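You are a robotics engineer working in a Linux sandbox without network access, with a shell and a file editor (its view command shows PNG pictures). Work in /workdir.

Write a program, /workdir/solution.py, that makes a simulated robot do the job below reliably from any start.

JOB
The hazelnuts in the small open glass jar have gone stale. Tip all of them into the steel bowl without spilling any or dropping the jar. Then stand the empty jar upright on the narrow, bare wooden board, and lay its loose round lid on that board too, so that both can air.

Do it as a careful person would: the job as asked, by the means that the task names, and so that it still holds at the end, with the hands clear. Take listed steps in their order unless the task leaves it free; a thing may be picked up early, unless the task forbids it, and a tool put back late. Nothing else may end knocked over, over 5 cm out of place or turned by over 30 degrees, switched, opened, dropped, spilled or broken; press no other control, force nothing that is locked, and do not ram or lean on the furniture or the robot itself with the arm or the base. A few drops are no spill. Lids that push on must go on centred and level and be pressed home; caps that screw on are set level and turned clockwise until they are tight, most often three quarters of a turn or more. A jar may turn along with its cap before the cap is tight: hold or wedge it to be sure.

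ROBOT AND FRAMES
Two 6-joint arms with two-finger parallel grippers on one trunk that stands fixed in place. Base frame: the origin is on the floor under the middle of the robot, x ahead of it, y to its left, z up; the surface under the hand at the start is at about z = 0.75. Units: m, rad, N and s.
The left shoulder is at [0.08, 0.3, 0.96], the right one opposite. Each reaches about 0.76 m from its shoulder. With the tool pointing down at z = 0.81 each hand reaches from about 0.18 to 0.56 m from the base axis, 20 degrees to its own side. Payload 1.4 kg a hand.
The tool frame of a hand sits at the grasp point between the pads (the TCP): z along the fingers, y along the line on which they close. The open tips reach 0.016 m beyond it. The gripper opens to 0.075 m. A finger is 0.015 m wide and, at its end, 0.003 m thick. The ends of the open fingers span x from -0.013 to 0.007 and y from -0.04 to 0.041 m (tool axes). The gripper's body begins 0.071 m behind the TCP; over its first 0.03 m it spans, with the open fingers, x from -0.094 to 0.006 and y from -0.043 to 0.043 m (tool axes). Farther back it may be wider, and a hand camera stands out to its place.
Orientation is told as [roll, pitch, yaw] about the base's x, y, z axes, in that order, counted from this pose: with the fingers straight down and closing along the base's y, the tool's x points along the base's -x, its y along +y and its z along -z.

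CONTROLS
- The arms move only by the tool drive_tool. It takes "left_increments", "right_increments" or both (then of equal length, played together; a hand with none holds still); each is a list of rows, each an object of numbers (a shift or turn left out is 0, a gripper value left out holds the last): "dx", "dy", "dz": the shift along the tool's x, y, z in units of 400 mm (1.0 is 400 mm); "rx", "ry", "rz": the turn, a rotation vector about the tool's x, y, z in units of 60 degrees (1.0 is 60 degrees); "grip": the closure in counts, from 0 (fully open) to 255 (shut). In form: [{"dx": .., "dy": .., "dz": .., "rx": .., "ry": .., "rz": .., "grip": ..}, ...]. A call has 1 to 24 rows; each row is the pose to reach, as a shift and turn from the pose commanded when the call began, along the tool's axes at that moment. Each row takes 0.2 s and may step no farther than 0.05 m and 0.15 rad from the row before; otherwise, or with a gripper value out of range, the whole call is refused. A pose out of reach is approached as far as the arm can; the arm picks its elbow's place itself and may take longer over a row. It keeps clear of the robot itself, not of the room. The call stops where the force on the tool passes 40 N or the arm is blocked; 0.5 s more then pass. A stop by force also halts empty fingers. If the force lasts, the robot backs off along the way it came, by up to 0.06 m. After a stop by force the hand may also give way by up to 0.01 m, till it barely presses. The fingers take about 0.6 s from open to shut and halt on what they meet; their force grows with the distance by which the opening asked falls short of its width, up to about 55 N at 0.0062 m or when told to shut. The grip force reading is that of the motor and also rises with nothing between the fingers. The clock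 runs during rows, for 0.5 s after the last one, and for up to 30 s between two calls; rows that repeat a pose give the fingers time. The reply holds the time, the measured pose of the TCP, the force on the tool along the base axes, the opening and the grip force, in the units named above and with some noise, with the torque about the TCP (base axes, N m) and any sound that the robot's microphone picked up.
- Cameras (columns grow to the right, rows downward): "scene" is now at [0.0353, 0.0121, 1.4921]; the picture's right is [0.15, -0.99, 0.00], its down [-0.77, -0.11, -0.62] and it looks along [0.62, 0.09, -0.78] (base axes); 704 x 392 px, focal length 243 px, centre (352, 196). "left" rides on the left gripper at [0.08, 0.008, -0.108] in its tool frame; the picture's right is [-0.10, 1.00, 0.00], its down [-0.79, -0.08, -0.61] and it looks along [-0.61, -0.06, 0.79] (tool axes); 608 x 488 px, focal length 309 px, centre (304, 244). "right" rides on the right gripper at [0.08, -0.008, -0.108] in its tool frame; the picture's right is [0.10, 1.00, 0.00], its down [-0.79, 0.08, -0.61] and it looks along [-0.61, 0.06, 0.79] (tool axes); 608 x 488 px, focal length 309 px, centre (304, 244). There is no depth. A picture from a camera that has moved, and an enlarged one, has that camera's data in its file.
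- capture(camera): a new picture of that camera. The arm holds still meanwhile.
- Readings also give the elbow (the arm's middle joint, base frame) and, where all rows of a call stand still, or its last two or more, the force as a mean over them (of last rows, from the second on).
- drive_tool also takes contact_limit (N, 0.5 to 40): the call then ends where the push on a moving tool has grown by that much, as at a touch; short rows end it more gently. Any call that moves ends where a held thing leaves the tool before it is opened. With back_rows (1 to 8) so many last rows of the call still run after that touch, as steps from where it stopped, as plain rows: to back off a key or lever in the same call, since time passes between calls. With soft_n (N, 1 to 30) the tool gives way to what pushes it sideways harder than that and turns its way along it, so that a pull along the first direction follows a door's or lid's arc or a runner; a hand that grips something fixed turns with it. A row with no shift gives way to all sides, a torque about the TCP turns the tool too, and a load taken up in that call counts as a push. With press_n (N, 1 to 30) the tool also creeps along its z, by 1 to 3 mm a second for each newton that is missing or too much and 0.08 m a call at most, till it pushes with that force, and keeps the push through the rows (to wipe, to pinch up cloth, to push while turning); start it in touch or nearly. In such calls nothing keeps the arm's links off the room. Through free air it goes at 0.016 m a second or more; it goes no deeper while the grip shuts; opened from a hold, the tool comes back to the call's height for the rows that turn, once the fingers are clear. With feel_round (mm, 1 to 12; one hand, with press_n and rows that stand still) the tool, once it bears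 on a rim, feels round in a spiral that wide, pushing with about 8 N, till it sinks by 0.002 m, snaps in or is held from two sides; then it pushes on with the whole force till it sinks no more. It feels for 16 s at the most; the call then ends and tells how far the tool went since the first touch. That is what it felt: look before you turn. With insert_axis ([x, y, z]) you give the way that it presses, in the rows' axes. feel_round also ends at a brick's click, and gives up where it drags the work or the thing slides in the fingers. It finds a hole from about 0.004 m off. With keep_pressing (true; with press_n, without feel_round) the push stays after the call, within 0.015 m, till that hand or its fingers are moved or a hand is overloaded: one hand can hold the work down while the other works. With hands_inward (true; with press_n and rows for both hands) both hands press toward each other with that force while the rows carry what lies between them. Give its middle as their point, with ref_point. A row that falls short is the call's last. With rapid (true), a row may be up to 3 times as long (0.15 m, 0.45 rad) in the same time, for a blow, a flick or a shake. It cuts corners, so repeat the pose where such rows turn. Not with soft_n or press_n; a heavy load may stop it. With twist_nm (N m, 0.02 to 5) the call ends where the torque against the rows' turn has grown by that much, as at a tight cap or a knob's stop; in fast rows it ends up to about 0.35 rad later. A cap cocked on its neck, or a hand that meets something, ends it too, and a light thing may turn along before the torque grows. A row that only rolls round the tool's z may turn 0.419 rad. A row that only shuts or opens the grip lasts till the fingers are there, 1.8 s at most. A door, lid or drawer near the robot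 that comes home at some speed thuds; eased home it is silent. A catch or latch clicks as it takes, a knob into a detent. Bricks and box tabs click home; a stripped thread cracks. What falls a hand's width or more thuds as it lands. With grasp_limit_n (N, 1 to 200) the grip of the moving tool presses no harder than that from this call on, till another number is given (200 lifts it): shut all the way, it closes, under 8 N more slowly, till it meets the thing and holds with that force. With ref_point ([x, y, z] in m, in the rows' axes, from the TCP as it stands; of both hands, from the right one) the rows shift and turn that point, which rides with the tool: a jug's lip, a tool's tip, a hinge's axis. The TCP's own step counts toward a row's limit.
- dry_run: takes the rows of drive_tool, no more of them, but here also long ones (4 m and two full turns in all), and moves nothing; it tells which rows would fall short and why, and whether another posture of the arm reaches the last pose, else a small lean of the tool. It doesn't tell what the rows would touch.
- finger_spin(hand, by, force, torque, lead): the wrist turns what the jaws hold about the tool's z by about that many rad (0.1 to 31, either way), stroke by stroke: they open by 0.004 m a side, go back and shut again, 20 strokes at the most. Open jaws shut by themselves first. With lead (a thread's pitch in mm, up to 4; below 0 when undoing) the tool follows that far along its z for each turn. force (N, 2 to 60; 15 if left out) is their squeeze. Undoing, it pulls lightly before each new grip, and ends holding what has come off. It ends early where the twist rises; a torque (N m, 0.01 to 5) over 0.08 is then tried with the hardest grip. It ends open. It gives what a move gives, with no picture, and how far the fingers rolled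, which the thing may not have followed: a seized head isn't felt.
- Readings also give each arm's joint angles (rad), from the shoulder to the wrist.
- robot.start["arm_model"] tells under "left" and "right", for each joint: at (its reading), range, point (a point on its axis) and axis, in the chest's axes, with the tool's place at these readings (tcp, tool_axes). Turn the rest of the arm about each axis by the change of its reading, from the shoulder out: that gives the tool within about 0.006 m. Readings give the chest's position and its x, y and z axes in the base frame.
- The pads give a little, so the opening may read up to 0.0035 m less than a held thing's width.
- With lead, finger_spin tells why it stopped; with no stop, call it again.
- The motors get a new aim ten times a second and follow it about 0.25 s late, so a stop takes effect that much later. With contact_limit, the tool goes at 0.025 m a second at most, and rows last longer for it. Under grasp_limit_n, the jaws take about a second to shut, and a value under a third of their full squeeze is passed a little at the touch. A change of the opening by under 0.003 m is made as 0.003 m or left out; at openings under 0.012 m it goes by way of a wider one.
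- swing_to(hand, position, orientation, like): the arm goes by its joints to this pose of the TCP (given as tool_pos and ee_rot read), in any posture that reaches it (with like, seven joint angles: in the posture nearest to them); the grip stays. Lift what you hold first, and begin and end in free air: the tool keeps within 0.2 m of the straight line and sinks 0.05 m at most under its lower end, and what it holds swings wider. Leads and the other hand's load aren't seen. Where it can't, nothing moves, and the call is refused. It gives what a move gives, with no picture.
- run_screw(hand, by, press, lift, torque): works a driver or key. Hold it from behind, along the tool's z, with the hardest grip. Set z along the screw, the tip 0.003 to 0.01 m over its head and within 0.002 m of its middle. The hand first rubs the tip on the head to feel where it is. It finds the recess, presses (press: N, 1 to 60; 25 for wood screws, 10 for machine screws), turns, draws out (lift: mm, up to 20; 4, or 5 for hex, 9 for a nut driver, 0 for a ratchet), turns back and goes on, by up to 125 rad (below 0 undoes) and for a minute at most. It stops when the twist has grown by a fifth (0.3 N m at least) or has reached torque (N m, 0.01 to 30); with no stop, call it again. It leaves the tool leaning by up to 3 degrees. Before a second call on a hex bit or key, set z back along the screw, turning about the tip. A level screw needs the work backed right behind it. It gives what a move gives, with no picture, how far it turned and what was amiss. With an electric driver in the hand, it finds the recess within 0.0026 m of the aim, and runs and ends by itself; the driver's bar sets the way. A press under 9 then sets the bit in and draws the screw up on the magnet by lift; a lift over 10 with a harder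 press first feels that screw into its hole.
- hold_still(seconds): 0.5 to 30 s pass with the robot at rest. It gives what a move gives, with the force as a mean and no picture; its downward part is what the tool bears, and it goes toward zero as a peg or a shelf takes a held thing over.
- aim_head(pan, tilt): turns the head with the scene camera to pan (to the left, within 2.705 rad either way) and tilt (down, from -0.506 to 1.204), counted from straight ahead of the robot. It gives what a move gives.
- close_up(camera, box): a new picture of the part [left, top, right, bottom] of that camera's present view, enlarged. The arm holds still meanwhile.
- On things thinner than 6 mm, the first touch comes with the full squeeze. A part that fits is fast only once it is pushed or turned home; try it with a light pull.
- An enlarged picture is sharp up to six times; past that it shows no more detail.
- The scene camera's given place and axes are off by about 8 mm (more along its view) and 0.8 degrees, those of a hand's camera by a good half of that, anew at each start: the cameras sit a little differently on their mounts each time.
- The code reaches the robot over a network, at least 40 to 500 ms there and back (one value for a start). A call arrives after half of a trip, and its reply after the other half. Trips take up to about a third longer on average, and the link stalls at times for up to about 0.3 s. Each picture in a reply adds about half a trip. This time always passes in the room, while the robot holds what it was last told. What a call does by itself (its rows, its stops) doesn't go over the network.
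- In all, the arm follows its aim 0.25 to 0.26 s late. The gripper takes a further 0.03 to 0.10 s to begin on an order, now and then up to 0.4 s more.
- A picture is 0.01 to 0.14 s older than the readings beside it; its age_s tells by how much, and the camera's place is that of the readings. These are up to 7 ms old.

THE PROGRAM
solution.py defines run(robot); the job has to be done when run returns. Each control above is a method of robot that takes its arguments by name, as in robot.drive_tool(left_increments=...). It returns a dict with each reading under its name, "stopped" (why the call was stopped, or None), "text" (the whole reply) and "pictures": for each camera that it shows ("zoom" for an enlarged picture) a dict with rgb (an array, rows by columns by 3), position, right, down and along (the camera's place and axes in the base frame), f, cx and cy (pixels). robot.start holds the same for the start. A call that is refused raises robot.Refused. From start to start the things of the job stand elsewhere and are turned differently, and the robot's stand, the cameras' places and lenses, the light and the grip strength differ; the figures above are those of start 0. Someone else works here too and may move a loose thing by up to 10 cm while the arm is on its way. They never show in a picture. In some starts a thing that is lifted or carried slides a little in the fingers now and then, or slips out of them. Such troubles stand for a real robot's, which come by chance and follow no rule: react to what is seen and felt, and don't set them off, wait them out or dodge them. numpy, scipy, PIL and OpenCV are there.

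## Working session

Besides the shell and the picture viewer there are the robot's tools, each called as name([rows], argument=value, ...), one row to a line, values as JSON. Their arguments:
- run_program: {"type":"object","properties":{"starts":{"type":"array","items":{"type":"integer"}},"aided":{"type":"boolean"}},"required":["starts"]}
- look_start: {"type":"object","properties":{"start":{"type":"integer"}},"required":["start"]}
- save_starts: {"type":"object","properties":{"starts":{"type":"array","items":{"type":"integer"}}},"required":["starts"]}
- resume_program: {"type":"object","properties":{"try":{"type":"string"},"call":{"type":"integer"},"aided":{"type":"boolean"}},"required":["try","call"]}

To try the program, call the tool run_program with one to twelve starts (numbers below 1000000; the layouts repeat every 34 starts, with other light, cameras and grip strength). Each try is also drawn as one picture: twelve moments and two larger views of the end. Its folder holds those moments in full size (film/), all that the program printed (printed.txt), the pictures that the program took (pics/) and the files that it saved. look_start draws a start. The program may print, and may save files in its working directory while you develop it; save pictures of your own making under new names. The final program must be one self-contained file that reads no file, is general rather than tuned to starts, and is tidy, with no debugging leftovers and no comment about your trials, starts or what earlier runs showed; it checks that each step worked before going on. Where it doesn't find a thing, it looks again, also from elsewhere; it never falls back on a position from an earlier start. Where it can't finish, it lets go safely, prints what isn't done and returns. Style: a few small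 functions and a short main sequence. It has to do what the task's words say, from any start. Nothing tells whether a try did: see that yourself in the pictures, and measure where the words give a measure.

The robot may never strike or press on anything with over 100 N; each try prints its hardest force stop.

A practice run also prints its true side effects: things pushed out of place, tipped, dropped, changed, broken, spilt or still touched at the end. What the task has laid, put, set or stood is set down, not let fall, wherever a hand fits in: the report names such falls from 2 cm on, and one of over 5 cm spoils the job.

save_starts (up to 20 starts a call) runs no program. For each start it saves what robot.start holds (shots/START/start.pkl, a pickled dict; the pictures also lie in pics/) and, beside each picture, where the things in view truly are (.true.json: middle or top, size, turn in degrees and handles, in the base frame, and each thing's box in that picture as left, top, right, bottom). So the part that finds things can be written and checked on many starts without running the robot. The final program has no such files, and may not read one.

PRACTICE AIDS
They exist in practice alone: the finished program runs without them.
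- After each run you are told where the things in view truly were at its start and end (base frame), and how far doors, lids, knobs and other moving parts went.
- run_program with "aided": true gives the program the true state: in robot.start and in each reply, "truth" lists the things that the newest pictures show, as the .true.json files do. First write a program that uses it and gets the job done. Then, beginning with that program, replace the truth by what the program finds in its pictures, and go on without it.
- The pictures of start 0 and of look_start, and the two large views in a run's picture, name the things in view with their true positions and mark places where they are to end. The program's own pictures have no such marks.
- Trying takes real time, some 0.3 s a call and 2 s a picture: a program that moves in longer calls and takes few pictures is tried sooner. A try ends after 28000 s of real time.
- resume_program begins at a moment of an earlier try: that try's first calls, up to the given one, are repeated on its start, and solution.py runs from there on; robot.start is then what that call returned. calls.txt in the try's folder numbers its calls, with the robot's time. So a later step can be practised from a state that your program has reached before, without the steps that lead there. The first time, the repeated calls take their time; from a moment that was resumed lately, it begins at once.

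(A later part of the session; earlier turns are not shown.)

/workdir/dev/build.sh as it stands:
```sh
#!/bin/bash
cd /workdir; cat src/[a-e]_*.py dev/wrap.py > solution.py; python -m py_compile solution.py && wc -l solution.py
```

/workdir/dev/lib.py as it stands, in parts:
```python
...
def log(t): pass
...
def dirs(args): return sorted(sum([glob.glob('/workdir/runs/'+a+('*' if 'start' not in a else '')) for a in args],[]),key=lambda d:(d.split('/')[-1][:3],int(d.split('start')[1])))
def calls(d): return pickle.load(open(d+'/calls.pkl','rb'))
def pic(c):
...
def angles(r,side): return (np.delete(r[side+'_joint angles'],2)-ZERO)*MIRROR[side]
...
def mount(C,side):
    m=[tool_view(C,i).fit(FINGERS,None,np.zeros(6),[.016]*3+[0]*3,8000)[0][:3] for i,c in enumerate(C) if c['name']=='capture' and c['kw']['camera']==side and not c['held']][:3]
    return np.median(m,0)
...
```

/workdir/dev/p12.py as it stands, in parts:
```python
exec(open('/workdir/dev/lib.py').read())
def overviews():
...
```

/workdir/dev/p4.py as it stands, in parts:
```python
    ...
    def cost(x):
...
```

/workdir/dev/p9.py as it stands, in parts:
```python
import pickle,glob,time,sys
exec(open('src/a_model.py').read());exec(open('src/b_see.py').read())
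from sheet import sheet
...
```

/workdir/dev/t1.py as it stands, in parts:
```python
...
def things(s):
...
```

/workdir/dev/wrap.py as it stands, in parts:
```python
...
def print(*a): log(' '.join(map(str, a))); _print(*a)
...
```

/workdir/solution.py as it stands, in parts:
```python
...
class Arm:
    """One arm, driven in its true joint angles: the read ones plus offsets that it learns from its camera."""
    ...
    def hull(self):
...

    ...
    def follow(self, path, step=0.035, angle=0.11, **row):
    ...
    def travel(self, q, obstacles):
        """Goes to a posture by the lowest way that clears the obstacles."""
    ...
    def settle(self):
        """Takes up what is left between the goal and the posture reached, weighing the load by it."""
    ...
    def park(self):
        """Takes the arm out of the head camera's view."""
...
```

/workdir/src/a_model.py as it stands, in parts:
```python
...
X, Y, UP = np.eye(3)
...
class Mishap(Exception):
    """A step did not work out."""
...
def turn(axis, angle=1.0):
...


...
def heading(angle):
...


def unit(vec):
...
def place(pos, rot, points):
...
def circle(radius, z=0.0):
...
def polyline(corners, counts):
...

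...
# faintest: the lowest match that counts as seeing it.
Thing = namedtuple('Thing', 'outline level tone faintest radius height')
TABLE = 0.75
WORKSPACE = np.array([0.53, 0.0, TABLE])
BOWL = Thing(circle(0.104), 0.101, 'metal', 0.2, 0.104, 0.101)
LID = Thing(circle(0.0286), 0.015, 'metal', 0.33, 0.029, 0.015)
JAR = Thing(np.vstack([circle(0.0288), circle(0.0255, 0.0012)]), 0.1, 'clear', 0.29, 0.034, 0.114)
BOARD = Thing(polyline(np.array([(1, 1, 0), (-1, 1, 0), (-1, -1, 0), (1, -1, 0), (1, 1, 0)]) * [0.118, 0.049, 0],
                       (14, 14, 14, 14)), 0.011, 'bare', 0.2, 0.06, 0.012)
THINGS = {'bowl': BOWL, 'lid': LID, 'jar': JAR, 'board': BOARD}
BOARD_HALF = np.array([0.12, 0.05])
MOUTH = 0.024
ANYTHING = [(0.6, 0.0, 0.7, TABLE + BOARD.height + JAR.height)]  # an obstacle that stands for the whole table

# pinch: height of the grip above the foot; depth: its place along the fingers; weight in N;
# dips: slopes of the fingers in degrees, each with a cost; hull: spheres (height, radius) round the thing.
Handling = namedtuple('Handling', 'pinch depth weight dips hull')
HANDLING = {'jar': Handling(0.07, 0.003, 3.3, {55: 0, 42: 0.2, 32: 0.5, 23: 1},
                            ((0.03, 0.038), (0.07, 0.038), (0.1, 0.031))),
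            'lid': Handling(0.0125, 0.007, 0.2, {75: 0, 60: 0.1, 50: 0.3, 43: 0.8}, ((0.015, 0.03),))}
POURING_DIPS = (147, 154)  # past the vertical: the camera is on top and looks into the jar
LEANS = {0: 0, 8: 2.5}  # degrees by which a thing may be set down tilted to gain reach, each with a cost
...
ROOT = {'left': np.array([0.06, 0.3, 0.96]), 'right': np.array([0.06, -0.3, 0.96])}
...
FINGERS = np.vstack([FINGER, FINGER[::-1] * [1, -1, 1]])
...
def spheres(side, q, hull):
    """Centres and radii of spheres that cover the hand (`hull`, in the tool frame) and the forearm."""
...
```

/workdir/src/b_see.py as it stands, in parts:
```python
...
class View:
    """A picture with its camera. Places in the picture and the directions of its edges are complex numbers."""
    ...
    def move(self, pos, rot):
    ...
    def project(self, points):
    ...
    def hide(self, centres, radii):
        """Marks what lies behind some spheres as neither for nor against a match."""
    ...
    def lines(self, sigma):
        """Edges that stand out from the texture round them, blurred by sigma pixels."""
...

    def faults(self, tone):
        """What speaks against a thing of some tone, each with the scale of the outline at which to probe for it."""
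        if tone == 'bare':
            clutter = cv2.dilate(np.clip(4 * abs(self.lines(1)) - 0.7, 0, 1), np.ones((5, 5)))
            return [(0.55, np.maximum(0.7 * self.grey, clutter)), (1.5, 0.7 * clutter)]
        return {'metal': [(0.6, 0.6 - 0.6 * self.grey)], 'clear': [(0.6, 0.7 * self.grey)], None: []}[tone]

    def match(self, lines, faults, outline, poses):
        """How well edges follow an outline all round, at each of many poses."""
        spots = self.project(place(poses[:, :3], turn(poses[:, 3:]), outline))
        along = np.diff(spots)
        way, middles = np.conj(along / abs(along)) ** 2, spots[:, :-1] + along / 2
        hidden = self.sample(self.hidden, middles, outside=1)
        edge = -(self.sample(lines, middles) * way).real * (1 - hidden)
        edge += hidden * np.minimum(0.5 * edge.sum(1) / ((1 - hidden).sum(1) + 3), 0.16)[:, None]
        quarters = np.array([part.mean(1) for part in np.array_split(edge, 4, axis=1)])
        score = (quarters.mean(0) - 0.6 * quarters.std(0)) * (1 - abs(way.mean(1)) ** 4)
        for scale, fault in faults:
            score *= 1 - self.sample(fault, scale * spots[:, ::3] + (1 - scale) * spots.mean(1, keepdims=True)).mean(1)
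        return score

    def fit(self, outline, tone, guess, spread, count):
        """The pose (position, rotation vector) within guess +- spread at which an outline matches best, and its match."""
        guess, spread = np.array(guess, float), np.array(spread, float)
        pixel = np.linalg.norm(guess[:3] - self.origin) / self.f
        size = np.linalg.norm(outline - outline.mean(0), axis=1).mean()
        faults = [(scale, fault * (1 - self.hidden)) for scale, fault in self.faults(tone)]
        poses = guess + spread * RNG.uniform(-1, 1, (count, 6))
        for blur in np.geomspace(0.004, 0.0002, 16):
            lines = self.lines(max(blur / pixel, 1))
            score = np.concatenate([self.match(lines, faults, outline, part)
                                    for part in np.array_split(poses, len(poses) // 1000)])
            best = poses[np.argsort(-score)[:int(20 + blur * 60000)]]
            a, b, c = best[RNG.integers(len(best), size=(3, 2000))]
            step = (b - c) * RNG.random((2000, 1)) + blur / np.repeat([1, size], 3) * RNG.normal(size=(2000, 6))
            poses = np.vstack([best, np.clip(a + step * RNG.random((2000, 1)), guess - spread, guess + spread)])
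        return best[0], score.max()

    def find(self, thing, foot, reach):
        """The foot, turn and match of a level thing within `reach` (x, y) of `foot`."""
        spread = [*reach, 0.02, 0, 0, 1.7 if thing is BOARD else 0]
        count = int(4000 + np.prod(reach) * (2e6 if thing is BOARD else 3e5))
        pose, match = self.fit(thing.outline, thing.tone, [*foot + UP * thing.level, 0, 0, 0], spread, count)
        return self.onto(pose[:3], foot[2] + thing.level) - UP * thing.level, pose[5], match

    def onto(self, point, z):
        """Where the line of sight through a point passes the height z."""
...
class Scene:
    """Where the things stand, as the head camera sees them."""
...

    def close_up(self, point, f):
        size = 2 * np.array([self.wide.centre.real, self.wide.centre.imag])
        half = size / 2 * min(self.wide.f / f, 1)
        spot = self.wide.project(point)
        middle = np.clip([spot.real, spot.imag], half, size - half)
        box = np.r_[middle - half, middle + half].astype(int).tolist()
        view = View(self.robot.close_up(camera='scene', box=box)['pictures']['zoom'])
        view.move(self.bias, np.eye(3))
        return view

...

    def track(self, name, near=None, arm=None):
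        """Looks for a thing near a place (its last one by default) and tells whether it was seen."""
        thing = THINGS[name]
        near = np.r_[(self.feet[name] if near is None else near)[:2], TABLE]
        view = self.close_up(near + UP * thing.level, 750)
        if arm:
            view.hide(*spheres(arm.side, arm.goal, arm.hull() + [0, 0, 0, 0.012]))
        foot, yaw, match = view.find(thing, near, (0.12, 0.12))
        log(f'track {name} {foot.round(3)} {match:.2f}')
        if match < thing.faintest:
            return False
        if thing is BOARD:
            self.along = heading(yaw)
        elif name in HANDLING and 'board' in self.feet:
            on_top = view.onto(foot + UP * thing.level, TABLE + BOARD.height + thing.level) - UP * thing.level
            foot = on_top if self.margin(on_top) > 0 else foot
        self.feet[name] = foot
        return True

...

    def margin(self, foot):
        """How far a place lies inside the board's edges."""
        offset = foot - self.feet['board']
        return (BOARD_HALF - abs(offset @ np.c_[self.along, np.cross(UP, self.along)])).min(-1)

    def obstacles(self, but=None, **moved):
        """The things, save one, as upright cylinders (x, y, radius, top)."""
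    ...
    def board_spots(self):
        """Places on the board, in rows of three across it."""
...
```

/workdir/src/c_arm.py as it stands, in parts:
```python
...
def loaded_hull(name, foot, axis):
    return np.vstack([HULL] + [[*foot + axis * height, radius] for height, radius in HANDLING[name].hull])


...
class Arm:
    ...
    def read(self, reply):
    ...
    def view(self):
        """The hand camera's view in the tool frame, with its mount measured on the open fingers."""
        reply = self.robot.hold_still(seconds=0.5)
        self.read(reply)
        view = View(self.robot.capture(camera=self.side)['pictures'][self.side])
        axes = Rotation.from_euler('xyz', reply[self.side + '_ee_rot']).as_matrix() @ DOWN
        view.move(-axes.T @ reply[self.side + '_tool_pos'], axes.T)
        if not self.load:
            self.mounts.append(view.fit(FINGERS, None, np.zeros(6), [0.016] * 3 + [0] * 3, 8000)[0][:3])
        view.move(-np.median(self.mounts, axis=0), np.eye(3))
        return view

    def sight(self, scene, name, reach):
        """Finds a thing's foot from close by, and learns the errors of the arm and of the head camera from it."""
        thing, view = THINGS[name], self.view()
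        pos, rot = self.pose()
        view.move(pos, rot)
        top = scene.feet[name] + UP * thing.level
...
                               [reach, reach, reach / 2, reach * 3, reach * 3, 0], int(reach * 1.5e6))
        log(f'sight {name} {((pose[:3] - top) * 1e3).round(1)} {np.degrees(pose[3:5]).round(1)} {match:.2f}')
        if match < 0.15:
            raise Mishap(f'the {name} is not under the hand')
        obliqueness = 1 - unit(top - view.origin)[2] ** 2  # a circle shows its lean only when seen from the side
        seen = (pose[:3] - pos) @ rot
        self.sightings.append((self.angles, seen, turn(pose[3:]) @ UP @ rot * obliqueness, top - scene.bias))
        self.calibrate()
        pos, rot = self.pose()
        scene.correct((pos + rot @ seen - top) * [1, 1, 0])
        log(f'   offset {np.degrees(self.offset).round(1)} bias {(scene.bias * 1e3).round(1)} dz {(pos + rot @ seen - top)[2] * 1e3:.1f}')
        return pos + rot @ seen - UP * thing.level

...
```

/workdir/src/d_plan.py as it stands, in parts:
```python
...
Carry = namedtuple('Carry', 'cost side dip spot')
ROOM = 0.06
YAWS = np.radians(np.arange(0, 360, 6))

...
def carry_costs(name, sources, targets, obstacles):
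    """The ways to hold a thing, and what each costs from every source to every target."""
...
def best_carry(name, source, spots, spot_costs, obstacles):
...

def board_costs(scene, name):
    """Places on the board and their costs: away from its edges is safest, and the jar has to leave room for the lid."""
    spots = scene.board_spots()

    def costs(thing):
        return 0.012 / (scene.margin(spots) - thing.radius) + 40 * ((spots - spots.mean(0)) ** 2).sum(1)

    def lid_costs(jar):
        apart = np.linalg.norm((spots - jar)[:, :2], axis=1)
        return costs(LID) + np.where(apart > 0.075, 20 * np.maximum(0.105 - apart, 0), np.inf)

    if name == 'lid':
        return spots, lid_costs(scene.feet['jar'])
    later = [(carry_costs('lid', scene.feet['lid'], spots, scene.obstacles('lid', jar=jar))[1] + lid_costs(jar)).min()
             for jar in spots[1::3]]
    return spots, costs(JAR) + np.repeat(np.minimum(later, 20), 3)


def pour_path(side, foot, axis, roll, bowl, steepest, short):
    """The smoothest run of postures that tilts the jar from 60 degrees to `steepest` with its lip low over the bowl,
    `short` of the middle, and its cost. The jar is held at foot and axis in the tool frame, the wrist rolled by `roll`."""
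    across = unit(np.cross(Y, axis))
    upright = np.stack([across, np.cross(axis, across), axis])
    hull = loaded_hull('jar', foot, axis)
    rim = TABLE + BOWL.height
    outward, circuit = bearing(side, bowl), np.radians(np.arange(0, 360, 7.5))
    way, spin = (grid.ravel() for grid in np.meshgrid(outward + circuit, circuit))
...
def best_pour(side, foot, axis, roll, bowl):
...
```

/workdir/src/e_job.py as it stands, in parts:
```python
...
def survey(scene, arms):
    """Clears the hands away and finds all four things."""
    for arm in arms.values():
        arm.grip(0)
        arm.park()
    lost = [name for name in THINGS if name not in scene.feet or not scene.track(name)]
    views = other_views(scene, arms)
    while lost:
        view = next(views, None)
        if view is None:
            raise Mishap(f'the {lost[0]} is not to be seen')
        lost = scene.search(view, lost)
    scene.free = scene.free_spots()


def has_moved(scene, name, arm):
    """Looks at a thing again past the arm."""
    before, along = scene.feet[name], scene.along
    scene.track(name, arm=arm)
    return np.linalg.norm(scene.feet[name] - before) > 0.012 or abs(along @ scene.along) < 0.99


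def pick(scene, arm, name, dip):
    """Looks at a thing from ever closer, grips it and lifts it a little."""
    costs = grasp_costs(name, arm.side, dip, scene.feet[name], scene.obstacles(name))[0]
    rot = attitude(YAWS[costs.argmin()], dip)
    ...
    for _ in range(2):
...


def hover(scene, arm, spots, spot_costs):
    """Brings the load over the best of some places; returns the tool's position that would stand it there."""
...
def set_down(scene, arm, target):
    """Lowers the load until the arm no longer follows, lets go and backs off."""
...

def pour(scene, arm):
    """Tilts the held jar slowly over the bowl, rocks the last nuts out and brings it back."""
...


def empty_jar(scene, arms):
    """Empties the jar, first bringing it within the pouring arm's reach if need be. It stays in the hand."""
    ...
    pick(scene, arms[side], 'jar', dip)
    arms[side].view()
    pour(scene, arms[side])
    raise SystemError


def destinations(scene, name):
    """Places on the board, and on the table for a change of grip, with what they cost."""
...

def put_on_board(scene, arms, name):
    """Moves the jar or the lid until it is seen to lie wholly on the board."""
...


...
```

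```bash
cd /workdir; cat > dev/p14.py <<'E'
exec(open('/workdir/dev/lib.py').read())
import re
for d in dirs(sys.argv[1:]):
    C=calls(d); out=[]; ref=None
    p=pic([c for c in C if c['name']=='close_up'][0]); T=C[9]['truth']; v=View(p)
    b=np.r_[T['board']['centre'][:2],TABLE]; f=v.find(BOARD,WORKSPACE,(.37,.6)); out.append(f'search {f[2]:.2f} {np.linalg.norm(f[0]-b)*1e3:.0f}')
    ov=View(p); ov.grey=ov.grey.copy(); s=ov.project(b); cv2.circle(ov.grey,(int(s.real),int(s.imag)),int(p['f']*.12),1.4,-1); out.append(f'false {ov.find(BOARD,WORKSPACE,(.37,.6))[2]:.2f} |')
    for n in re.findall(r'\[(\d+) \d+s\] track board',open(d+'/log.txt').read())[:9]:
        c=C[int(n)-1]; v=View(pic(c)); T=c['truth']
        if 'board' not in T: continue
        bias=0 if ref is None else ref[0]-b
        for nm in('lid','jar'):
            if nm not in T or ref is None: continue
            f=np.r_[T[nm]['centre'][:2],T[nm]['centre'][2]-THINGS[nm].height/2]+bias
            h=np.array(HANDLING[nm].hull); v.hide(f+UP*h[:,:1],h[:,1]+.005)
        tag=''
        for side,(load,off) in c['held'].items():
            q=angles(C[int(n)-2]['read'],side)+off; tag='A'
            v.hide(*spheres(side,q,loaded_hull(load[0],load[2],load[3])+[0,0,0,.012]))
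        f=v.find(BOARD,b,(.12,.12))
        if ref is None: ref=f
        out.append(f'{tag}{f[2]:.2f}({np.linalg.norm(f[0]-ref[0])*1e3:.0f},{np.degrees(np.arcsin(np.sin(f[1]-ref[1])))*np.sign(np.cos(f[1]-ref[1])):.0f})')
    print(d[-11:],*out,flush=True)
E
python dev/p14.py 011 012
```

```text
/011_start6 search 0.36 21 false 0.12 | 0.43(0,0) A0.42(0,0) 0.42(0,-0) A0.25(1,-0) 0.30(1,-0) A0.20(1,-1) 0.27(0,-0)
/012_start0 search 0.27 7 false 0.10 | 0.37(0,0) A0.37(3,0) 0.38(3,0) 0.38(1,0) A0.29(1,1) 0.31(1,0) A0.21(3,1) 0.28(3,-0)
/012_start1 search 0.28 8 false 0.13 | 0.40(0,0) A0.39(0,-0) 0.40(0,-0) A0.25(1,-0) 0.33(0,-0) A0.25(1,-0) 0.28(1,0)
/012_start2 search 0.34 8 false 0.12 | 0.42(0,0) A0.29(0,0) 0.33(0,0) A0.24(0,1) 0.28(0,1)
/012_start3 search 0.24 17 false 0.10 | 0.34(0,0) A0.33(0,-0) 0.34(0,-0) A0.26(1,-0) 0.27(0,0) A0.21(1,-0) 0.27(1,-0)
/012_start4 search 0.28 9 false 0.12 | 0.37(0,0) 0.33(0,0) 0.32(0,-0) 0.34(1,0) A0.29(0,1) 0.26(0,0) A0.18(6,-0) 0.27(1,0)
/012_start5 search 0.17 16 false 0.12 | 0.27(0,0) A0.23(1,1) 0.27(0,1) A0.17(107,-82) 0.25(0,1) A0.15(1,1) 0.20(1,1) 0.15(88,-4) 0.15(75,-33)
/012_start7 search 0.39 20 false 0.11 | 0.41(0,0) A0.19(2,0) 0.34(1,-0) A0.24(0,-0) 0.32(1,-0)
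/012_start8 search 0.25 18 false 0.12 | 0.35(0,0) 0.36(1,-0) A0.36(1,-0) 0.36(1,-0) A0.25(1,-0) 0.28(1,0) A0.23(1,0) 0.24(0,-0)
/012_start9 search 0.35 12 false 0.17 | 0.41(0,0) 0.41(0,0) 0.42(0,0) A0.42(0,0) 0.42(0,0) A0.28(1,0) 0.30(1,0) A0.20(3,1) 0.27(1,-0)
012_start16 search 0.20 17 false 0.11 | 0.29(0,0) A0.29(0,-0) 0.28(0,-0) A0.19(8,-0) 0.25(2,-0) A0.25(1,-0) 0.24(2,0) A0.18(2,-0) 0.22(1,-1)
012_start18 search 0.28 11 false 0.11 | 0.36(0,0) A0.36(0,-0) 0.35(1,1) A0.29(0,0) 0.29(1,0) A0.22(1,-1) 0.25(1,-0)
012_start23 search 0.28 26 false 0.12 | 0.36(0,0) 0.37(0,-0) A0.34(0,0) 0.37(0,0) A0.20(3,1) 0.27(6,0) A0.17(7,2) 0.22(6,0) 0.23(8,-0)
```

```bash
cd /workdir; for n in jar lid bowl; do echo $n; cat runs/01[123]*/log.txt | grep "track $n" | awk '{print $NF}' | sort -n | uniq -c | awk '{printf "%s×%s ",$2,$1}'; echo; done; for n in jar lid bowl; do echo sight $n; cat runs/01[123]*/log.txt | grep "sight $n" | awk '{print $NF}' | sort -n | uniq -c | awk '{printf "%s×%s ",$2,$1}'; echo; done
cat > dev/p15.py <<'E'
exec(open('/workdir/dev/lib.py').read())
import re
for d in dirs(sys.argv[1:]):
    C=calls(d); out=[]
    p=pic([c for c in C if c['name']=='close_up'][0]); T=C[9]['truth']; v=View(p)
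    for n in ('jar','lid'):
        b=np.r_[T[n]['centre'][:2],TABLE]
        fs=[v.find(THINGS[n],WORKSPACE+Y*y,(.37,.2)) for y in (-.4,0,.4)]
        out.append(n+' '+' '.join(f"{f[2]:.2f}{'*' if np.linalg.norm(f[0]-b)<.04 else ''}({f[0][0]:.2f},{f[0][1]:.2f})" for f in fs))
    print(d[-11:],*out,flush=True)
E
python dev/p15.py 011 012
```

```text
jar
0.32×2 0.34×2 0.35×1 0.36×4 0.37×2 0.38×7 0.39×11 0.40×5 0.41×11 0.42×11 0.43×10 0.44×3 0.45×2 0.46×2 0.47×1 
lid
0.47×3 0.48×1 0.49×7 0.50×4 0.51×1 0.52×4 0.53×6 0.54×7 0.55×16 0.56×11 0.57×12 0.58×2 
bowl
0.15×2 0.16×5 0.17×1 0.18×1 0.30×1 0.31×3 0.33×1 0.34×1 0.35×3 0.39×1 0.40×2 0.42×1 0.43×2 0.44×5 0.45×2 0.46×4 0.47×10 0.48×8 0.49×18 0.50×13 0.51×6 0.52×2 0.53×4 0.55×1 0.56×1 
sight jar
0.04×1 0.13×1 0.21×2 0.22×2 0.23×1 0.24×1 0.26×5 0.27×12 0.28×4 0.29×9 0.30×2 0.31×6 0.32×8 0.33×4 0.34×10 0.35×4 0.36×7 0.37×6 0.38×9 0.39×5 0.40×7 0.41×4 0.42×1 0.43×3 0.45×1 
sight lid
0.51×1 0.53×2 0.54×1 0.55×5 0.56×10 0.57×5 0.58×10 0.59×2 0.60×3 0.61×2 0.62×1 
sight bowl
0.32×1 0.42×1 0.46×1 0.47×1 0.48×3 0.51×1 
/011_start6 jar 0.25(0.90,-0.37) 0.46*(0.33,0.14) 0.21(0.31,0.60) lid 0.19(0.16,-0.43) 0.57*(0.34,-0.05) 0.35(0.58,0.39)
/012_start0 jar 0.18(0.31,-0.60) 0.45*(0.47,0.00) 0.28(0.91,0.34) lid 0.18(0.17,-0.46) 0.57*(0.27,-0.11) 0.28(0.66,0.22)
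/012_start1 jar 0.22(0.65,-0.52) 0.41*(0.51,-0.01) 0.25(0.77,0.35) lid 0.61*(0.49,-0.20) 0.61*(0.49,-0.20) 0.42(0.58,0.26)
/012_start2 jar 0.29(0.89,-0.35) 0.46*(0.33,0.15) 0.18(0.29,0.62) lid 0.17(0.16,-0.47) 0.59*(0.33,-0.03) 0.31(0.48,0.54)
/012_start3 jar 0.17(0.86,-0.46) 0.52*(0.44,0.04) 0.26(0.89,0.35) lid 0.21(0.17,-0.45) 0.55*(0.24,-0.09) 0.27(0.66,0.23)
/012_start4 jar 0.31*(0.47,-0.21) 0.24(0.40,-0.18) 0.24(0.86,0.38) lid 0.62*(0.47,-0.32) 0.26(0.68,0.16) 0.37(0.52,0.22)
/012_start5 jar 0.25(0.92,-0.49) 0.38*(0.48,-0.10) 0.31(0.92,0.41) lid 0.58*(0.42,-0.30) 0.32(0.60,0.12) 0.19(0.68,0.41)
/012_start7 jar 0.20(0.28,-0.49) 0.50*(0.54,-0.01) 0.29(0.88,0.40) lid 0.18(0.16,-0.45) 0.58*(0.30,-0.07) 0.29(0.66,0.31)
/012_start8 jar 0.22(0.78,-0.45) 0.43*(0.65,0.05) 0.23(0.93,0.47) lid 0.10(0.83,-0.50) 0.61*(0.50,-0.16) 0.34(0.54,0.27)
/012_start9 jar 0.20(0.52,-0.43) 0.39*(0.59,0.00) 0.26(0.89,0.51) lid 0.19(0.16,-0.47) 0.64*(0.39,0.01) 0.31(0.67,0.36)
012_start16 jar 0.32(0.92,-0.57) 0.38*(0.53,-0.07) 0.24(0.81,0.49) lid 0.60*(0.55,-0.30) 0.31(0.66,0.15) 0.18(0.17,0.45)
012_start18 jar 0.20(0.33,-0.47) 0.51*(0.41,0.09) 0.25(0.91,0.44) lid 0.24(0.16,-0.47) 0.62*(0.34,-0.13) 0.15(0.71,0.47)
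012_start23 jar 0.20(0.70,-0.47) 0.38*(0.72,-0.04) 0.25(0.87,0.40) lid 0.59*(0.60,-0.19) 0.61*(0.60,-0.19) 0.40(0.64,0.25)
```

```bash
cd /workdir; python - <<'E'
p='src/a_model.py'; s=open(p).read()
a=s.index("# outline: the edges"); b=s.index("BOARD_HALF =")
s=s[:a]+'''# outline: the edges by which a thing is known, `level` above its foot; tone: how it looks inside them;
# faintest: the lowest match that counts as seeing it; hull: spheres (height, radius) round it.
Thing = namedtuple('Thing', 'outline level tone faintest radius height hull')
TABLE = 0.75
WORKSPACE = np.array([0.53, 0.0, TABLE])
JAR = Thing(np.vstack([circle(0.0288), circle(0.0255, 0.0012)]), 0.1, 'clear', 0.22, 0.034, 0.114,
            np.array([(0.03, 0.038), (0.07, 0.038), (0.1, 0.031)]))
BOWL = Thing(circle(0.104), 0.101, 'metal', 0.2, 0.104, 0.101, np.array([(0.085, 0.104)]))
LID = Thing(circle(0.0286), 0.015, 'metal', 0.3, 0.029, 0.015, np.array([(0.015, 0.03)]))
BOARD = Thing(polyline(np.array([(1, 1, 0), (-1, 1, 0), (-1, -1, 0), (1, -1, 0), (1, 1, 0)]) * [0.118, 0.049, 0],
                       (14, 14, 14, 14)), 0.011, 'bare', 0.2, 0.06, 0.012, None)
THINGS = {'jar': JAR, 'bowl': BOWL, 'lid': LID, 'board': BOARD}  # each may hide the ones after it
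'''+s[b:]
a=s.index("# pinch: height"); b=s.index("POURING_DIPS =")
s=s[:a]+'''# pinch: height of the grip above the foot; depth: its place along the fingers; weight in N;
# dips: slopes of the fingers in degrees, each with a cost.
Handling = namedtuple('Handling', 'pinch depth weight dips')
HANDLING = {'jar': Handling(0.07, 0.003, 3.3, {55: 0, 42: 0.2, 32: 0.5, 23: 1}),
            'lid': Handling(0.0125, 0.007, 0.2, {75: 0, 60: 0.1, 50: 0.3, 43: 0.8})}
'''+s[b:]
open(p,'w').write(s)

p='src/b_see.py'; s=open(p).read()
a=s.index("    def faults("); b=s.index("    def match(")
s=s[:a]+'''    def faults(self, thing):
        """What speaks against a thing inside it and round it, each with the scale of the outline at which to probe."""
        clutter = cv2.dilate(np.clip(4 * abs(self.lines(1)) - 0.7, 0, 1), np.ones((5, 5)))
        inside = {'metal': 0.6 - 0.6 * self.grey, 'clear': 0.6 * self.grey, 'bare': np.maximum(0.6 * self.grey, clutter)}
        return [(0.55, inside[thing.tone] * (1 - self.hidden)), (1 + 0.04 / thing.radius, 0.6 * clutter * (1 - self.hidden))]

'''+s[b:]
s=s.replace("def fit(self, outline, tone, guess, spread, count):","def fit(self, outline, guess, spread, count, faults=()):")
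s=s.replace("""        faults = [(scale, fault * (1 - self.hidden)) for scale, fault in self.faults(tone)]
""","")
s=s.replace("self.fit(thing.outline, thing.tone, [*foot + UP * thing.level, 0, 0, 0], spread, count)","self.fit(thing.outline, [*foot + UP * thing.level, 0, 0, 0], spread, count, self.faults(thing))")
open(p,'w').write(s)
p='src/c_arm.py'; s=open(p).read()
s=s.replace("HANDLING[name].hull","THINGS[name].hull").replace("view.fit(FINGERS, None,","view.fit(FINGERS,")
s=s.replace("""        pose, match = view.fit(thing.outline, None if thing is JAR else thing.tone, [*top, 0, 0, 0],
                               [reach, reach, reach / 2, reach * 3, reach * 3, 0], int(reach * 1.5e6))
""","""        pose, match = view.fit(thing.outline, [*top, 0, 0, 0], [reach, reach, reach / 2, reach * 3, reach * 3, 0],
                               int(reach * 1.5e6), [] if thing is JAR else view.faults(thing)[:1])
""")
open(p,'w').write(s)
E
sed -i 's/fit(FINGERS,None,/fit(FINGERS,/' dev/lib.py
cat > dev/p15.py <<'E'
exec(open('/workdir/dev/lib.py').read())
import re
for d in dirs(sys.argv[1:]):
    C=calls(d); out=[]
    p=pic([c for c in C if c['name']=='close_up'][0]); T=C[9]['truth']; v=View(p)
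    for n in ('jar','lid','board'):
        b=np.r_[T[n]['centre'][:2],TABLE]
        fs=[v.find(THINGS[n],WORKSPACE+Y*y,(.37,.2)) for y in (-.4,0,.4)]
        out.append(f"{n} {max([f[2] for f in fs if np.linalg.norm(f[0]-b)<.04]+[0]):.2f}/{max([f[2] for f in fs if np.linalg.norm(f[0]-b)>.1]+[0]):.2f}")
    bias={}
    for nm in THINGS:
      out.append('|')
      for n in re.findall(r'\[(\d+) \d+s\] track '+nm,open(d+'/log.txt').read())[:5]:
        c=C[int(n)-1]; v=View(pic(c)); T=c['truth']
        if nm not in T or c['held']: continue
        foot=lambda k: np.r_[T[k]['centre'][:2],T[k]['centre'][2]-THINGS[k].height/2]
        for k in list(THINGS)[:list(THINGS).index(nm)]:
            if k in T: h=THINGS[k].hull; v.hide(foot(k)+bias[k]+UP*h[:,:1],h[:,1]+.005)
        f=v.find(THINGS[nm],foot(nm),(.12,.12)); bias.setdefault(nm,f[0]-foot(nm))
        e=np.linalg.norm(f[0]-foot(nm)-bias[nm])
        out.append(f'{f[2]:.2f}'+(f'({e*1e3:.0f})' if e>.008 else ''))
    print(d[-11:],*out,flush=True)
E
python dev/p15.py 011 012 013_start13 013_start25
```

```text
/011_start6 jar 0.40/0.21 lid 0.57/0.22 board 0.37/0.12 | 0.33 0.32 0.34(9) 0.34 | 0.45 0.43 0.43 0.42 | 0.49 0.50 0.49 0.41 | 0.43 0.42 0.30
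/012_start0 jar 0.40/0.17 lid 0.49/0.14 board 0.29/0.10 | 0.35 0.34 0.33 0.29 0.31 | 0.36 0.33 0.33 0.33 | 0.43 0.43 0.43 0.41 0.51 | 0.39 0.39 0.39
/012_start1 jar 0.35/0.18 lid 0.61/0.26 board 0.29/0.14 | 0.33 0.34 0.31 0.31 | 0.45 0.43 0.42 0.41 | 0.53 0.51 0.52 0.50 | 0.40 0.40 0.33
/012_start2 jar 0.39/0.19 lid 0.58/0.22 board 0.35/0.11 | 0.34 0.32 0.31 | 0.44 0.43 0.43 | 0.52 0.52 0.45 | 0.43 0.32 0.27
/012_start3 jar 0.45/0.15 lid 0.48/0.18 board 0.25/0.08 | 0.38 0.38 0.38 0.38(8) | 0.39 0.34 0.35 0.36 | 0.43 0.43 0.43 0.40(8) | 0.34 0.34 0.27
/012_start4 jar 0.21/0.15 lid 0.50/0.24 board 0.28/0.12 | 0.24 0.27 0.27 0.27 0.29 | 0.45 0.45 0.40 | 0.56 0.52 0.51 0.50 0.49 | 0.33 0.33 0.32 0.34
/012_start5 jar 0.29/0.21 lid 0.58/0.16 board 0.19/0.12 | 0.29 0.30 0.29 0.29 0.29 | 0.45 0.44 0.42 0.44 | 0.54 0.52 0.52 0.46 0.47 | 0.32 0.31 0.28
/012_start7 jar 0.42/0.17 lid 0.57/0.17 board 0.40/0.09 | 0.40 0.30 0.31 | 0.35 0.33 0.33 | 0.50 0.50 0.53 | 0.41 0.35 0.33
/012_start8 jar 0.34/0.16 lid 0.60/0.18 board 0.27/0.13 | 0.37 0.33 0.34 0.33 0.32 | 0.44 0.44 0.41 0.41 | 0.56 0.55 0.55 0.56 0.48 | 0.36 0.37 0.37
/012_start9 jar 0.35/0.15 lid 0.63/0.17 board 0.34/0.06 | 0.33 0.33 0.33 0.35 0.33 | 0.41 0.40 0.40 0.39 | 0.55 0.54 0.54 0.55 0.55 | 0.40 0.40 0.41 0.41
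012_start16 jar 0.32/0.24 lid 0.59/0.19 board 0.19/0.12 | 0.32 0.33 0.34 0.33 0.33 | 0.45 0.40 0.42 0.41 | 0.54 0.53 0.52 0.52 0.52 | 0.28 0.28 0.27
012_start18 jar 0.45/0.15 lid 0.61/0.21 board 0.29/0.07 | 0.37 0.34 0.38 0.37 | 0.44 0.42 0.41 0.43 | 0.52 0.55 0.54 0.41 | 0.37 0.36 0.31
012_start23 jar 0.32/0.16 lid 0.52/0.22 board 0.30/0.12 | 0.35 0.35 0.34 0.31 0.32 | 0.44 0.44 0.44 0.43 | 0.48 0.47 0.49 0.49 0.45 | 0.37 0.37 0.37
013_start13 jar 0.33/0.15 lid 0.57/0.19 board 0.27/0.14 | 0.32 | 0.50 | 0.58 | 0.36
013_start25 jar 0.40/0.15 lid 0.47/0.17 board 0.29/0.10 | 0.34 | 0.35 | 0.43 | 0.35
```

```bash
cd /workdir; python - <<'E'
p='src/a_model.py'; s=open(p).read()
s=s.replace("0.1, 'clear', 0.22,","0.1, 'clear', 0.21,").replace("0.011, 'bare', 0.2,","0.011, 'bare', 0.19,")
open(p,'w').write(s)

p='src/b_see.py'; s=open(p).read()
a=s.index("    def track("); b=s.index("    def margin(")
s=s[:a]+'''    def locate(self, name, near, arm=None):
        """The foot, turn and match of a thing near a place, seen past the other things and an arm."""
        thing, near = THINGS[name], np.r_[near[:2], TABLE]
        view = self.close_up(near + UP * thing.level, 750)
        for other in set(self.feet).intersection(list(THINGS)[:list(THINGS).index(name)]):
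            heights, radii = THINGS[other].hull.T
            view.hide(self.feet[other] + np.outer(heights, UP), radii + 0.005)
        if arm:
            view.hide(*spheres(arm.side, arm.goal, arm.hull() + [0, 0, 0, 0.012]))
        foot, yaw, match = view.find(thing, near, (0.12, 0.12))
        log(f'track {name} {foot.round(3)} {match:.2f}')
        if name in HANDLING and 'board' in self.feet:
            on_top = view.onto(foot + UP * thing.level, TABLE + BOARD.height + thing.level) - UP * thing.level
            foot = on_top if self.margin(on_top) > 0 else foot
        return foot, yaw, match

    def track(self, name, near):
        """Notes where a thing is, if it is seen near a place; a fainter match will do just where it last was."""
        foot, yaw, match = self.locate(name, near)
        expected = name in self.feet and np.linalg.norm(foot - self.feet[name]) < 0.015
        if match < THINGS[name].faintest * (0.7 if expected else 1):
            return False
        self.feet[name] = foot
        if name == 'board':
            self.along = heading(yaw)
        return True

    def search(self, name, view):
        """Looks closely at the likeliest places in a view of the whole table, until the thing is seen."""
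        finds = [view.find(THINGS[name], WORKSPACE + Y * y, (0.37, 0.2)) for y in (-0.4, 0, 0.4)]
        return any(self.track(name, foot) for foot, _, _ in sorted(finds, key=lambda find: -find[2]))

    def board_has_moved(self, arm):
        foot, yaw, _ = self.locate('board', self.feet['board'], arm)
        return np.linalg.norm(foot - self.feet['board']) > 0.012 or abs(heading(yaw) @ self.along) < 0.995

    def on_board(self, name):
        return {name, 'board'} <= set(self.feet) and self.margin(self.feet[name]) > THINGS[name].radius - 0.001

'''+s[b:]
open(p,'w').write(s)

p='src/d_plan.py'; s=open(p).read()
s=s.replace("ROOM = 0.06\n","ROOM = 0.04  # between the rim of the bowl and the jar or the hand\n")
a=s.index("def board_costs("); b=s.index("def pour_path(")
s=s[:a]+'''def board_costs(scene, name):
    """Places on the board and their costs: away from its edges is safest, and there has to be room for both things."""
    spots, other = scene.board_spots(), 'lid' if name == 'jar' else 'jar'

    def costs(name, neighbour):
        apart = np.linalg.norm((spots - neighbour)[:, :2], axis=1)
        return (0.012 / (scene.margin(spots) - THINGS[name].radius) + 40 * ((spots - spots.mean(0)) ** 2).sum(1)
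                + np.where(apart > 0.075, 20 * np.maximum(0.105 - apart, 0), np.inf))

    if scene.on_board(other):
        return spots, costs(name, scene.feet[other])
    later = [(carry_costs(other, scene.feet[other], spots, scene.obstacles(other, **{name: spot}))[1] + costs(other, spot)).min()
             for spot in spots[1::3]]
    return spots, costs(name, scene.feet[other]) + np.repeat(np.minimum(later, 20), 3)


'''+s[b:]
open(p,'w').write(s)

p='src/e_job.py'; s=open(p).read()
s=s.replace("""    lost = [name for name in THINGS if name not in scene.feet or not scene.track(name)]
""","""    lost = [name for name in THINGS if name not in scene.feet or not scene.track(name, scene.feet[name])]
""").replace("        lost = scene.search(view, lost)\n","        lost = [name for name in lost if not scene.search(name, view)]\n")
a=s.index("def has_moved("); b=s.index("def pick(")
s=s[:a]+s[b:]
a=s.index("def pour(scene"); b=s.index("def empty_jar(")
s=s[:a]+'''def nuts_in_jar(arm):
    """The share of the held jar's mouth in which the hand's camera sees the edges of brown things."""
    view, (foot, axis) = arm.view(), arm.load[2:4]
    guess = [*foot + axis * JAR.level, *unit(np.cross(UP, axis)) * np.arccos(axis[2])]
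    pose, match = view.fit(JAR.outline, guess, [0.015] * 3 + [0.15] * 3, 20000)
    spots = view.project(place(pose[:3], turn(pose[3:]), circle(0.022)))
    mouth = cv2.fillConvexPoly(np.zeros_like(view.hidden), np.c_[spots.real, spots.imag].astype(np.int32), 1)
    brown = cv2.erode((view.warmth > 0.25).astype(np.uint8), np.ones((11, 11)))
    share = (mouth * brown * (abs(view.lines(1.5)) > 0.4)).sum() / mouth.sum()
    log(f'nuts {share:.4f} ring {match:.2f} {((pose - guess) * 1e3).round(0)}')
    return share


def bowl_is_under(scene, arm):
    view = arm.view()
    view.move(*arm.pose())
    pose, match = view.fit(BOWL.outline, [*scene.feet['bowl'] + UP * BOWL.level, 0, 0, 0], [0.02, 0.02, 0.01, 0, 0, 0], 4000,
                           view.faults(BOWL)[:1])
    log(f"under {match:.2f} {((pose[:3] - scene.feet['bowl'] - UP * BOWL.level) * 1e3).round(0)}")
    return match > 0.125


def pour(scene, arm):
    """Tilts the held jar slowly over the bowl, rocks it until it is seen to be empty and tilts it back."""
    cost, path = best_pour(arm.side, arm.load.foot, arm.load.axis, arm.goal[5], scene.feet['bowl'])
    if np.isinf(cost):
        raise Mishap('the bowl is out of reach')
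    arm.travel(path[0], scene.obstacles('jar'))
    arm.settle()
    log(f'pour cost {cost:.1f} knots {len(path)} weight {arm.weight:.2f}')
    if not bowl_is_under(scene, arm):
        raise Mishap('the bowl is not under the jar')
    try:
        arm.follow(path[1:4], angle=0.08)
        arm.follow(path[4:], step=0.012, angle=0.035)
        for most in (0.008, 0.008, 0.02, 0.04):
            arm.follow([path[-2], *[path[-1]] * 3] * 2)
            if nuts_in_jar(arm) < most:
                return
        raise Mishap('hazelnuts are stuck in the jar')
    finally:
        if arm.load:
            arm.follow(path[abs(path - arm.goal).sum(1).argmin()::-1])


'''+s[b:]
s=s.replace("""    arms[side].view()
    pour(scene, arms[side])
    raise SystemError
""","""    pour(scene, arms[side])
""")
a=s.index("def put_on_board(")
s=s[:a]+'''def move_towards_board(scene, arm):
    """Sets the load down on the board, or else where another grip can take it there."""
    name = arm.load.name
    target = hover(scene, arm, *destinations(scene, name))
    if scene.board_has_moved(arm):
        arm.park()
        if not scene.track('board', scene.feet['board']):
            raise Mishap('the board has moved')
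        target = hover(scene, arm, *destinations(scene, name))
    set_down(scene, arm, target)


def fill_board(scene, arms):
    """Moves the jar and then the lid, until both are seen to lie wholly on the board."""
    for _ in range(8):
        arm = next((arm for arm in arms.values() if arm.load), None)
        if not arm:
            name = next((name for name in HANDLING if not scene.on_board(name)), None)
            if not name:
                return
            carry = best_carry(name, scene.feet[name], *destinations(scene, name), scene.obstacles(name))
            log(f'carry {name} {carry.cost:.1f} {carry[1:]}')
            if np.isinf(carry.cost):
                raise Mishap(f'no arm can bring the {name} to the board')
            arm = arms[carry.side]
            pick(scene, arm, name, carry.dip)
        move_towards_board(scene, arm)
        survey(scene, arms)
        log(f'margins {[round(float(scene.margin(scene.feet[name])), 3) for name in HANDLING]}')
    raise Mishap('the things do not stay on the board')


def start_afresh(scene, arms):
    """Puts back what a hand holds, clears the hands away and looks round."""
    for arm in arms.values():
        if arm.load:
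            spots = np.vstack([scene.feet[arm.load.name], scene.free])
            set_down(scene, arm, hover(scene, arm, spots, 10 * np.linalg.norm(spots - spots[0], axis=1)))
    survey(scene, arms)


def attempt(scene, arms, step):
    """Does a step, and after a mishap starts it afresh; tells whether it worked in the end."""
    for tries in range(5):
        try:
            if tries:
                start_afresh(scene, arms)
            step(scene, arms)
            return True
        except (Mishap, scene.robot.Refused) as mishap:
            print(f'Trouble: {mishap}.')
    return False


def run(robot):
    scene, arms = Scene(robot), {side: Arm(robot, side) for side in ROOT}
    emptied = attempt(scene, arms, survey) and attempt(scene, arms, empty_jar)
    if emptied and attempt(scene, arms, fill_board):
        print('Done: the hazelnuts are in the bowl, and the jar and its lid are on the board.')
        return
    attempt(scene, arms, start_afresh)
    undone = ['tipping the hazelnuts into the bowl'] * (not emptied)
    print('Not done:', ', '.join(undone + [f'putting the {name} on the board' for name in HANDLING if not scene.on_board(name)]))
'''
open(p,'w').write(s)
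E
dev/build.sh; python -m pyflakes solution.py 2>/dev/null | head; python dev/t2.py 2>&1 | tail -34 | cut -c1-110
```

```text
909 solution.py
0 [6.51 6.13 8.3  7.82] jar 3.1 r55 0.064 lid 1.8 r75 -0.064 3.4s
1 [6.55 6.09 7.97 7.61] jar 3.8 r42 -0.064 lid 2.2 r50 0.064 2.2s
2 [6.69 5.97  inf  inf] jar 3.1 r55 -0.048 lid 1.9 l60 0.064 3.8s
3 [6.57 6.21 9.57 8.32] jar 3.9 r55 -0.048 lid 2.7 r50 0.064 3.2s
4 [ inf  inf 6.95 6.62] jar 3.4 r42 0.048 lid 1.8 r60 -0.064 2.5s
5 [6.79  inf 6.98 6.65] jar 4.6 r42 0.064 lid 2.7 r50 -0.064 2.0s
6 [6.51 6.    inf  inf] jar 3.4 r42 0.048 lid 1.8 r60 -0.064 2.8s
7 [ 6.93  6.56   inf 11.18] jar 3.2 r55 0.064 lid 1.8 r60 -0.048 3.7s
8 [inf inf inf inf] jar 5.4 r32 -0.016 lid 2.9 r50 0.080 1.7s
9 [inf inf inf inf] jar 3.2 r55 0.048 lid 1.8 r60 -0.064 2.7s
10 [  inf   inf 10.35   inf] jar 3.3 r55 -0.048 lid 1.9 r60 0.064 2.6s
11 [6.91 6.58 7.99 7.56] jar 3.1 r55 0.064 lid 1.8 r75 -0.064 3.3s
12 [6.91 6.58 8.2  7.79] jar 3.1 r55 0.064 lid 1.8 r75 -0.064 3.3s
13 [6.88 6.56  inf  inf] jar 5.7 r32 0.064 lid 3.3 r43 -0.064 1.2s
14 [6.49 6.13 9.23 7.88] jar 3.2 r55 -0.064 lid 1.9 r75 0.064 3.1s
15 [6.98  inf 9.63 9.04] jar 4.1 r42 0.064 lid 2.5 r50 -0.064 1.8s
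16 [6.69 6.44 7.46 7.16] jar 10.9 r23 0.048 lid 7.7 r43 -0.064 1.5s
17 [6.77 6.57 7.2  6.89] jar 3.2 r55 0.064 lid 1.8 r75 -0.064 3.6s
18 [11.55  9.53   inf   inf] jar 3.4 r42 -0.048 lid 1.9 r60 0.064 1.8s
19 [ inf  inf 6.57 6.22] jar 4.0 r42 0.032 lid 2.3 r50 -0.064 2.2s
20 [6.49 6.1   inf  inf] jar 4.5 r32 0.032 lid 2.2 l50 -0.064 1.6s
21 [ 6.57  6.16   inf 10.6 ] jar 5.6 r32 0.000 lid 3.3 r50 0.080 1.4s
22 [6.58 6.16 7.57 7.3 ] jar 3.8 r42 0.032 lid 2.2 r50 -0.064 2.1s
23 [inf inf inf inf] jar 6.5 r23 0.000 lid 3.4 r50 0.080 1.6s
24 [6.59 6.19 7.86 7.45] jar 5.3 r32 0.064 lid 3.2 r43 -0.064 1.7s
25 [7.61 7.33  inf  inf] jar 3.2 r55 0.064 lid 1.9 r75 -0.064 2.7s
26 [6.47 6.08  inf  inf] jar 4.2 r32 0.032 lid 2.2 r50 -0.064 1.8s
27 [6.66 6.03  inf  inf] jar 3.6 r42 0.064 lid 2.0 r60 -0.064 2.6s
28 [inf inf inf inf] jar 6.9 r23 0.000 lid 3.7 r50 0.080 1.1s
29 [6.75 6.42  inf  inf] jar 4.9 r32 -0.016 lid 2.7 r50 0.064 1.2s
30 [6.74 6.13 7.79 7.76] jar 5.3 r32 -0.064 lid 3.0 r50 0.080 1.7s
31 [6.85 6.3  8.05 7.77] jar 5.0 r32 0.064 lid 2.8 r50 -0.080 1.7s
32 [ 6.51  6.11 10.69  9.35] jar 3.1 r55 0.064 lid 1.8 r75 -0.064 3.2s
33 [6.47 6.06 8.09 7.61] jar 3.5 r42 -0.048 lid 1.9 r60 0.064 2.3s
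```

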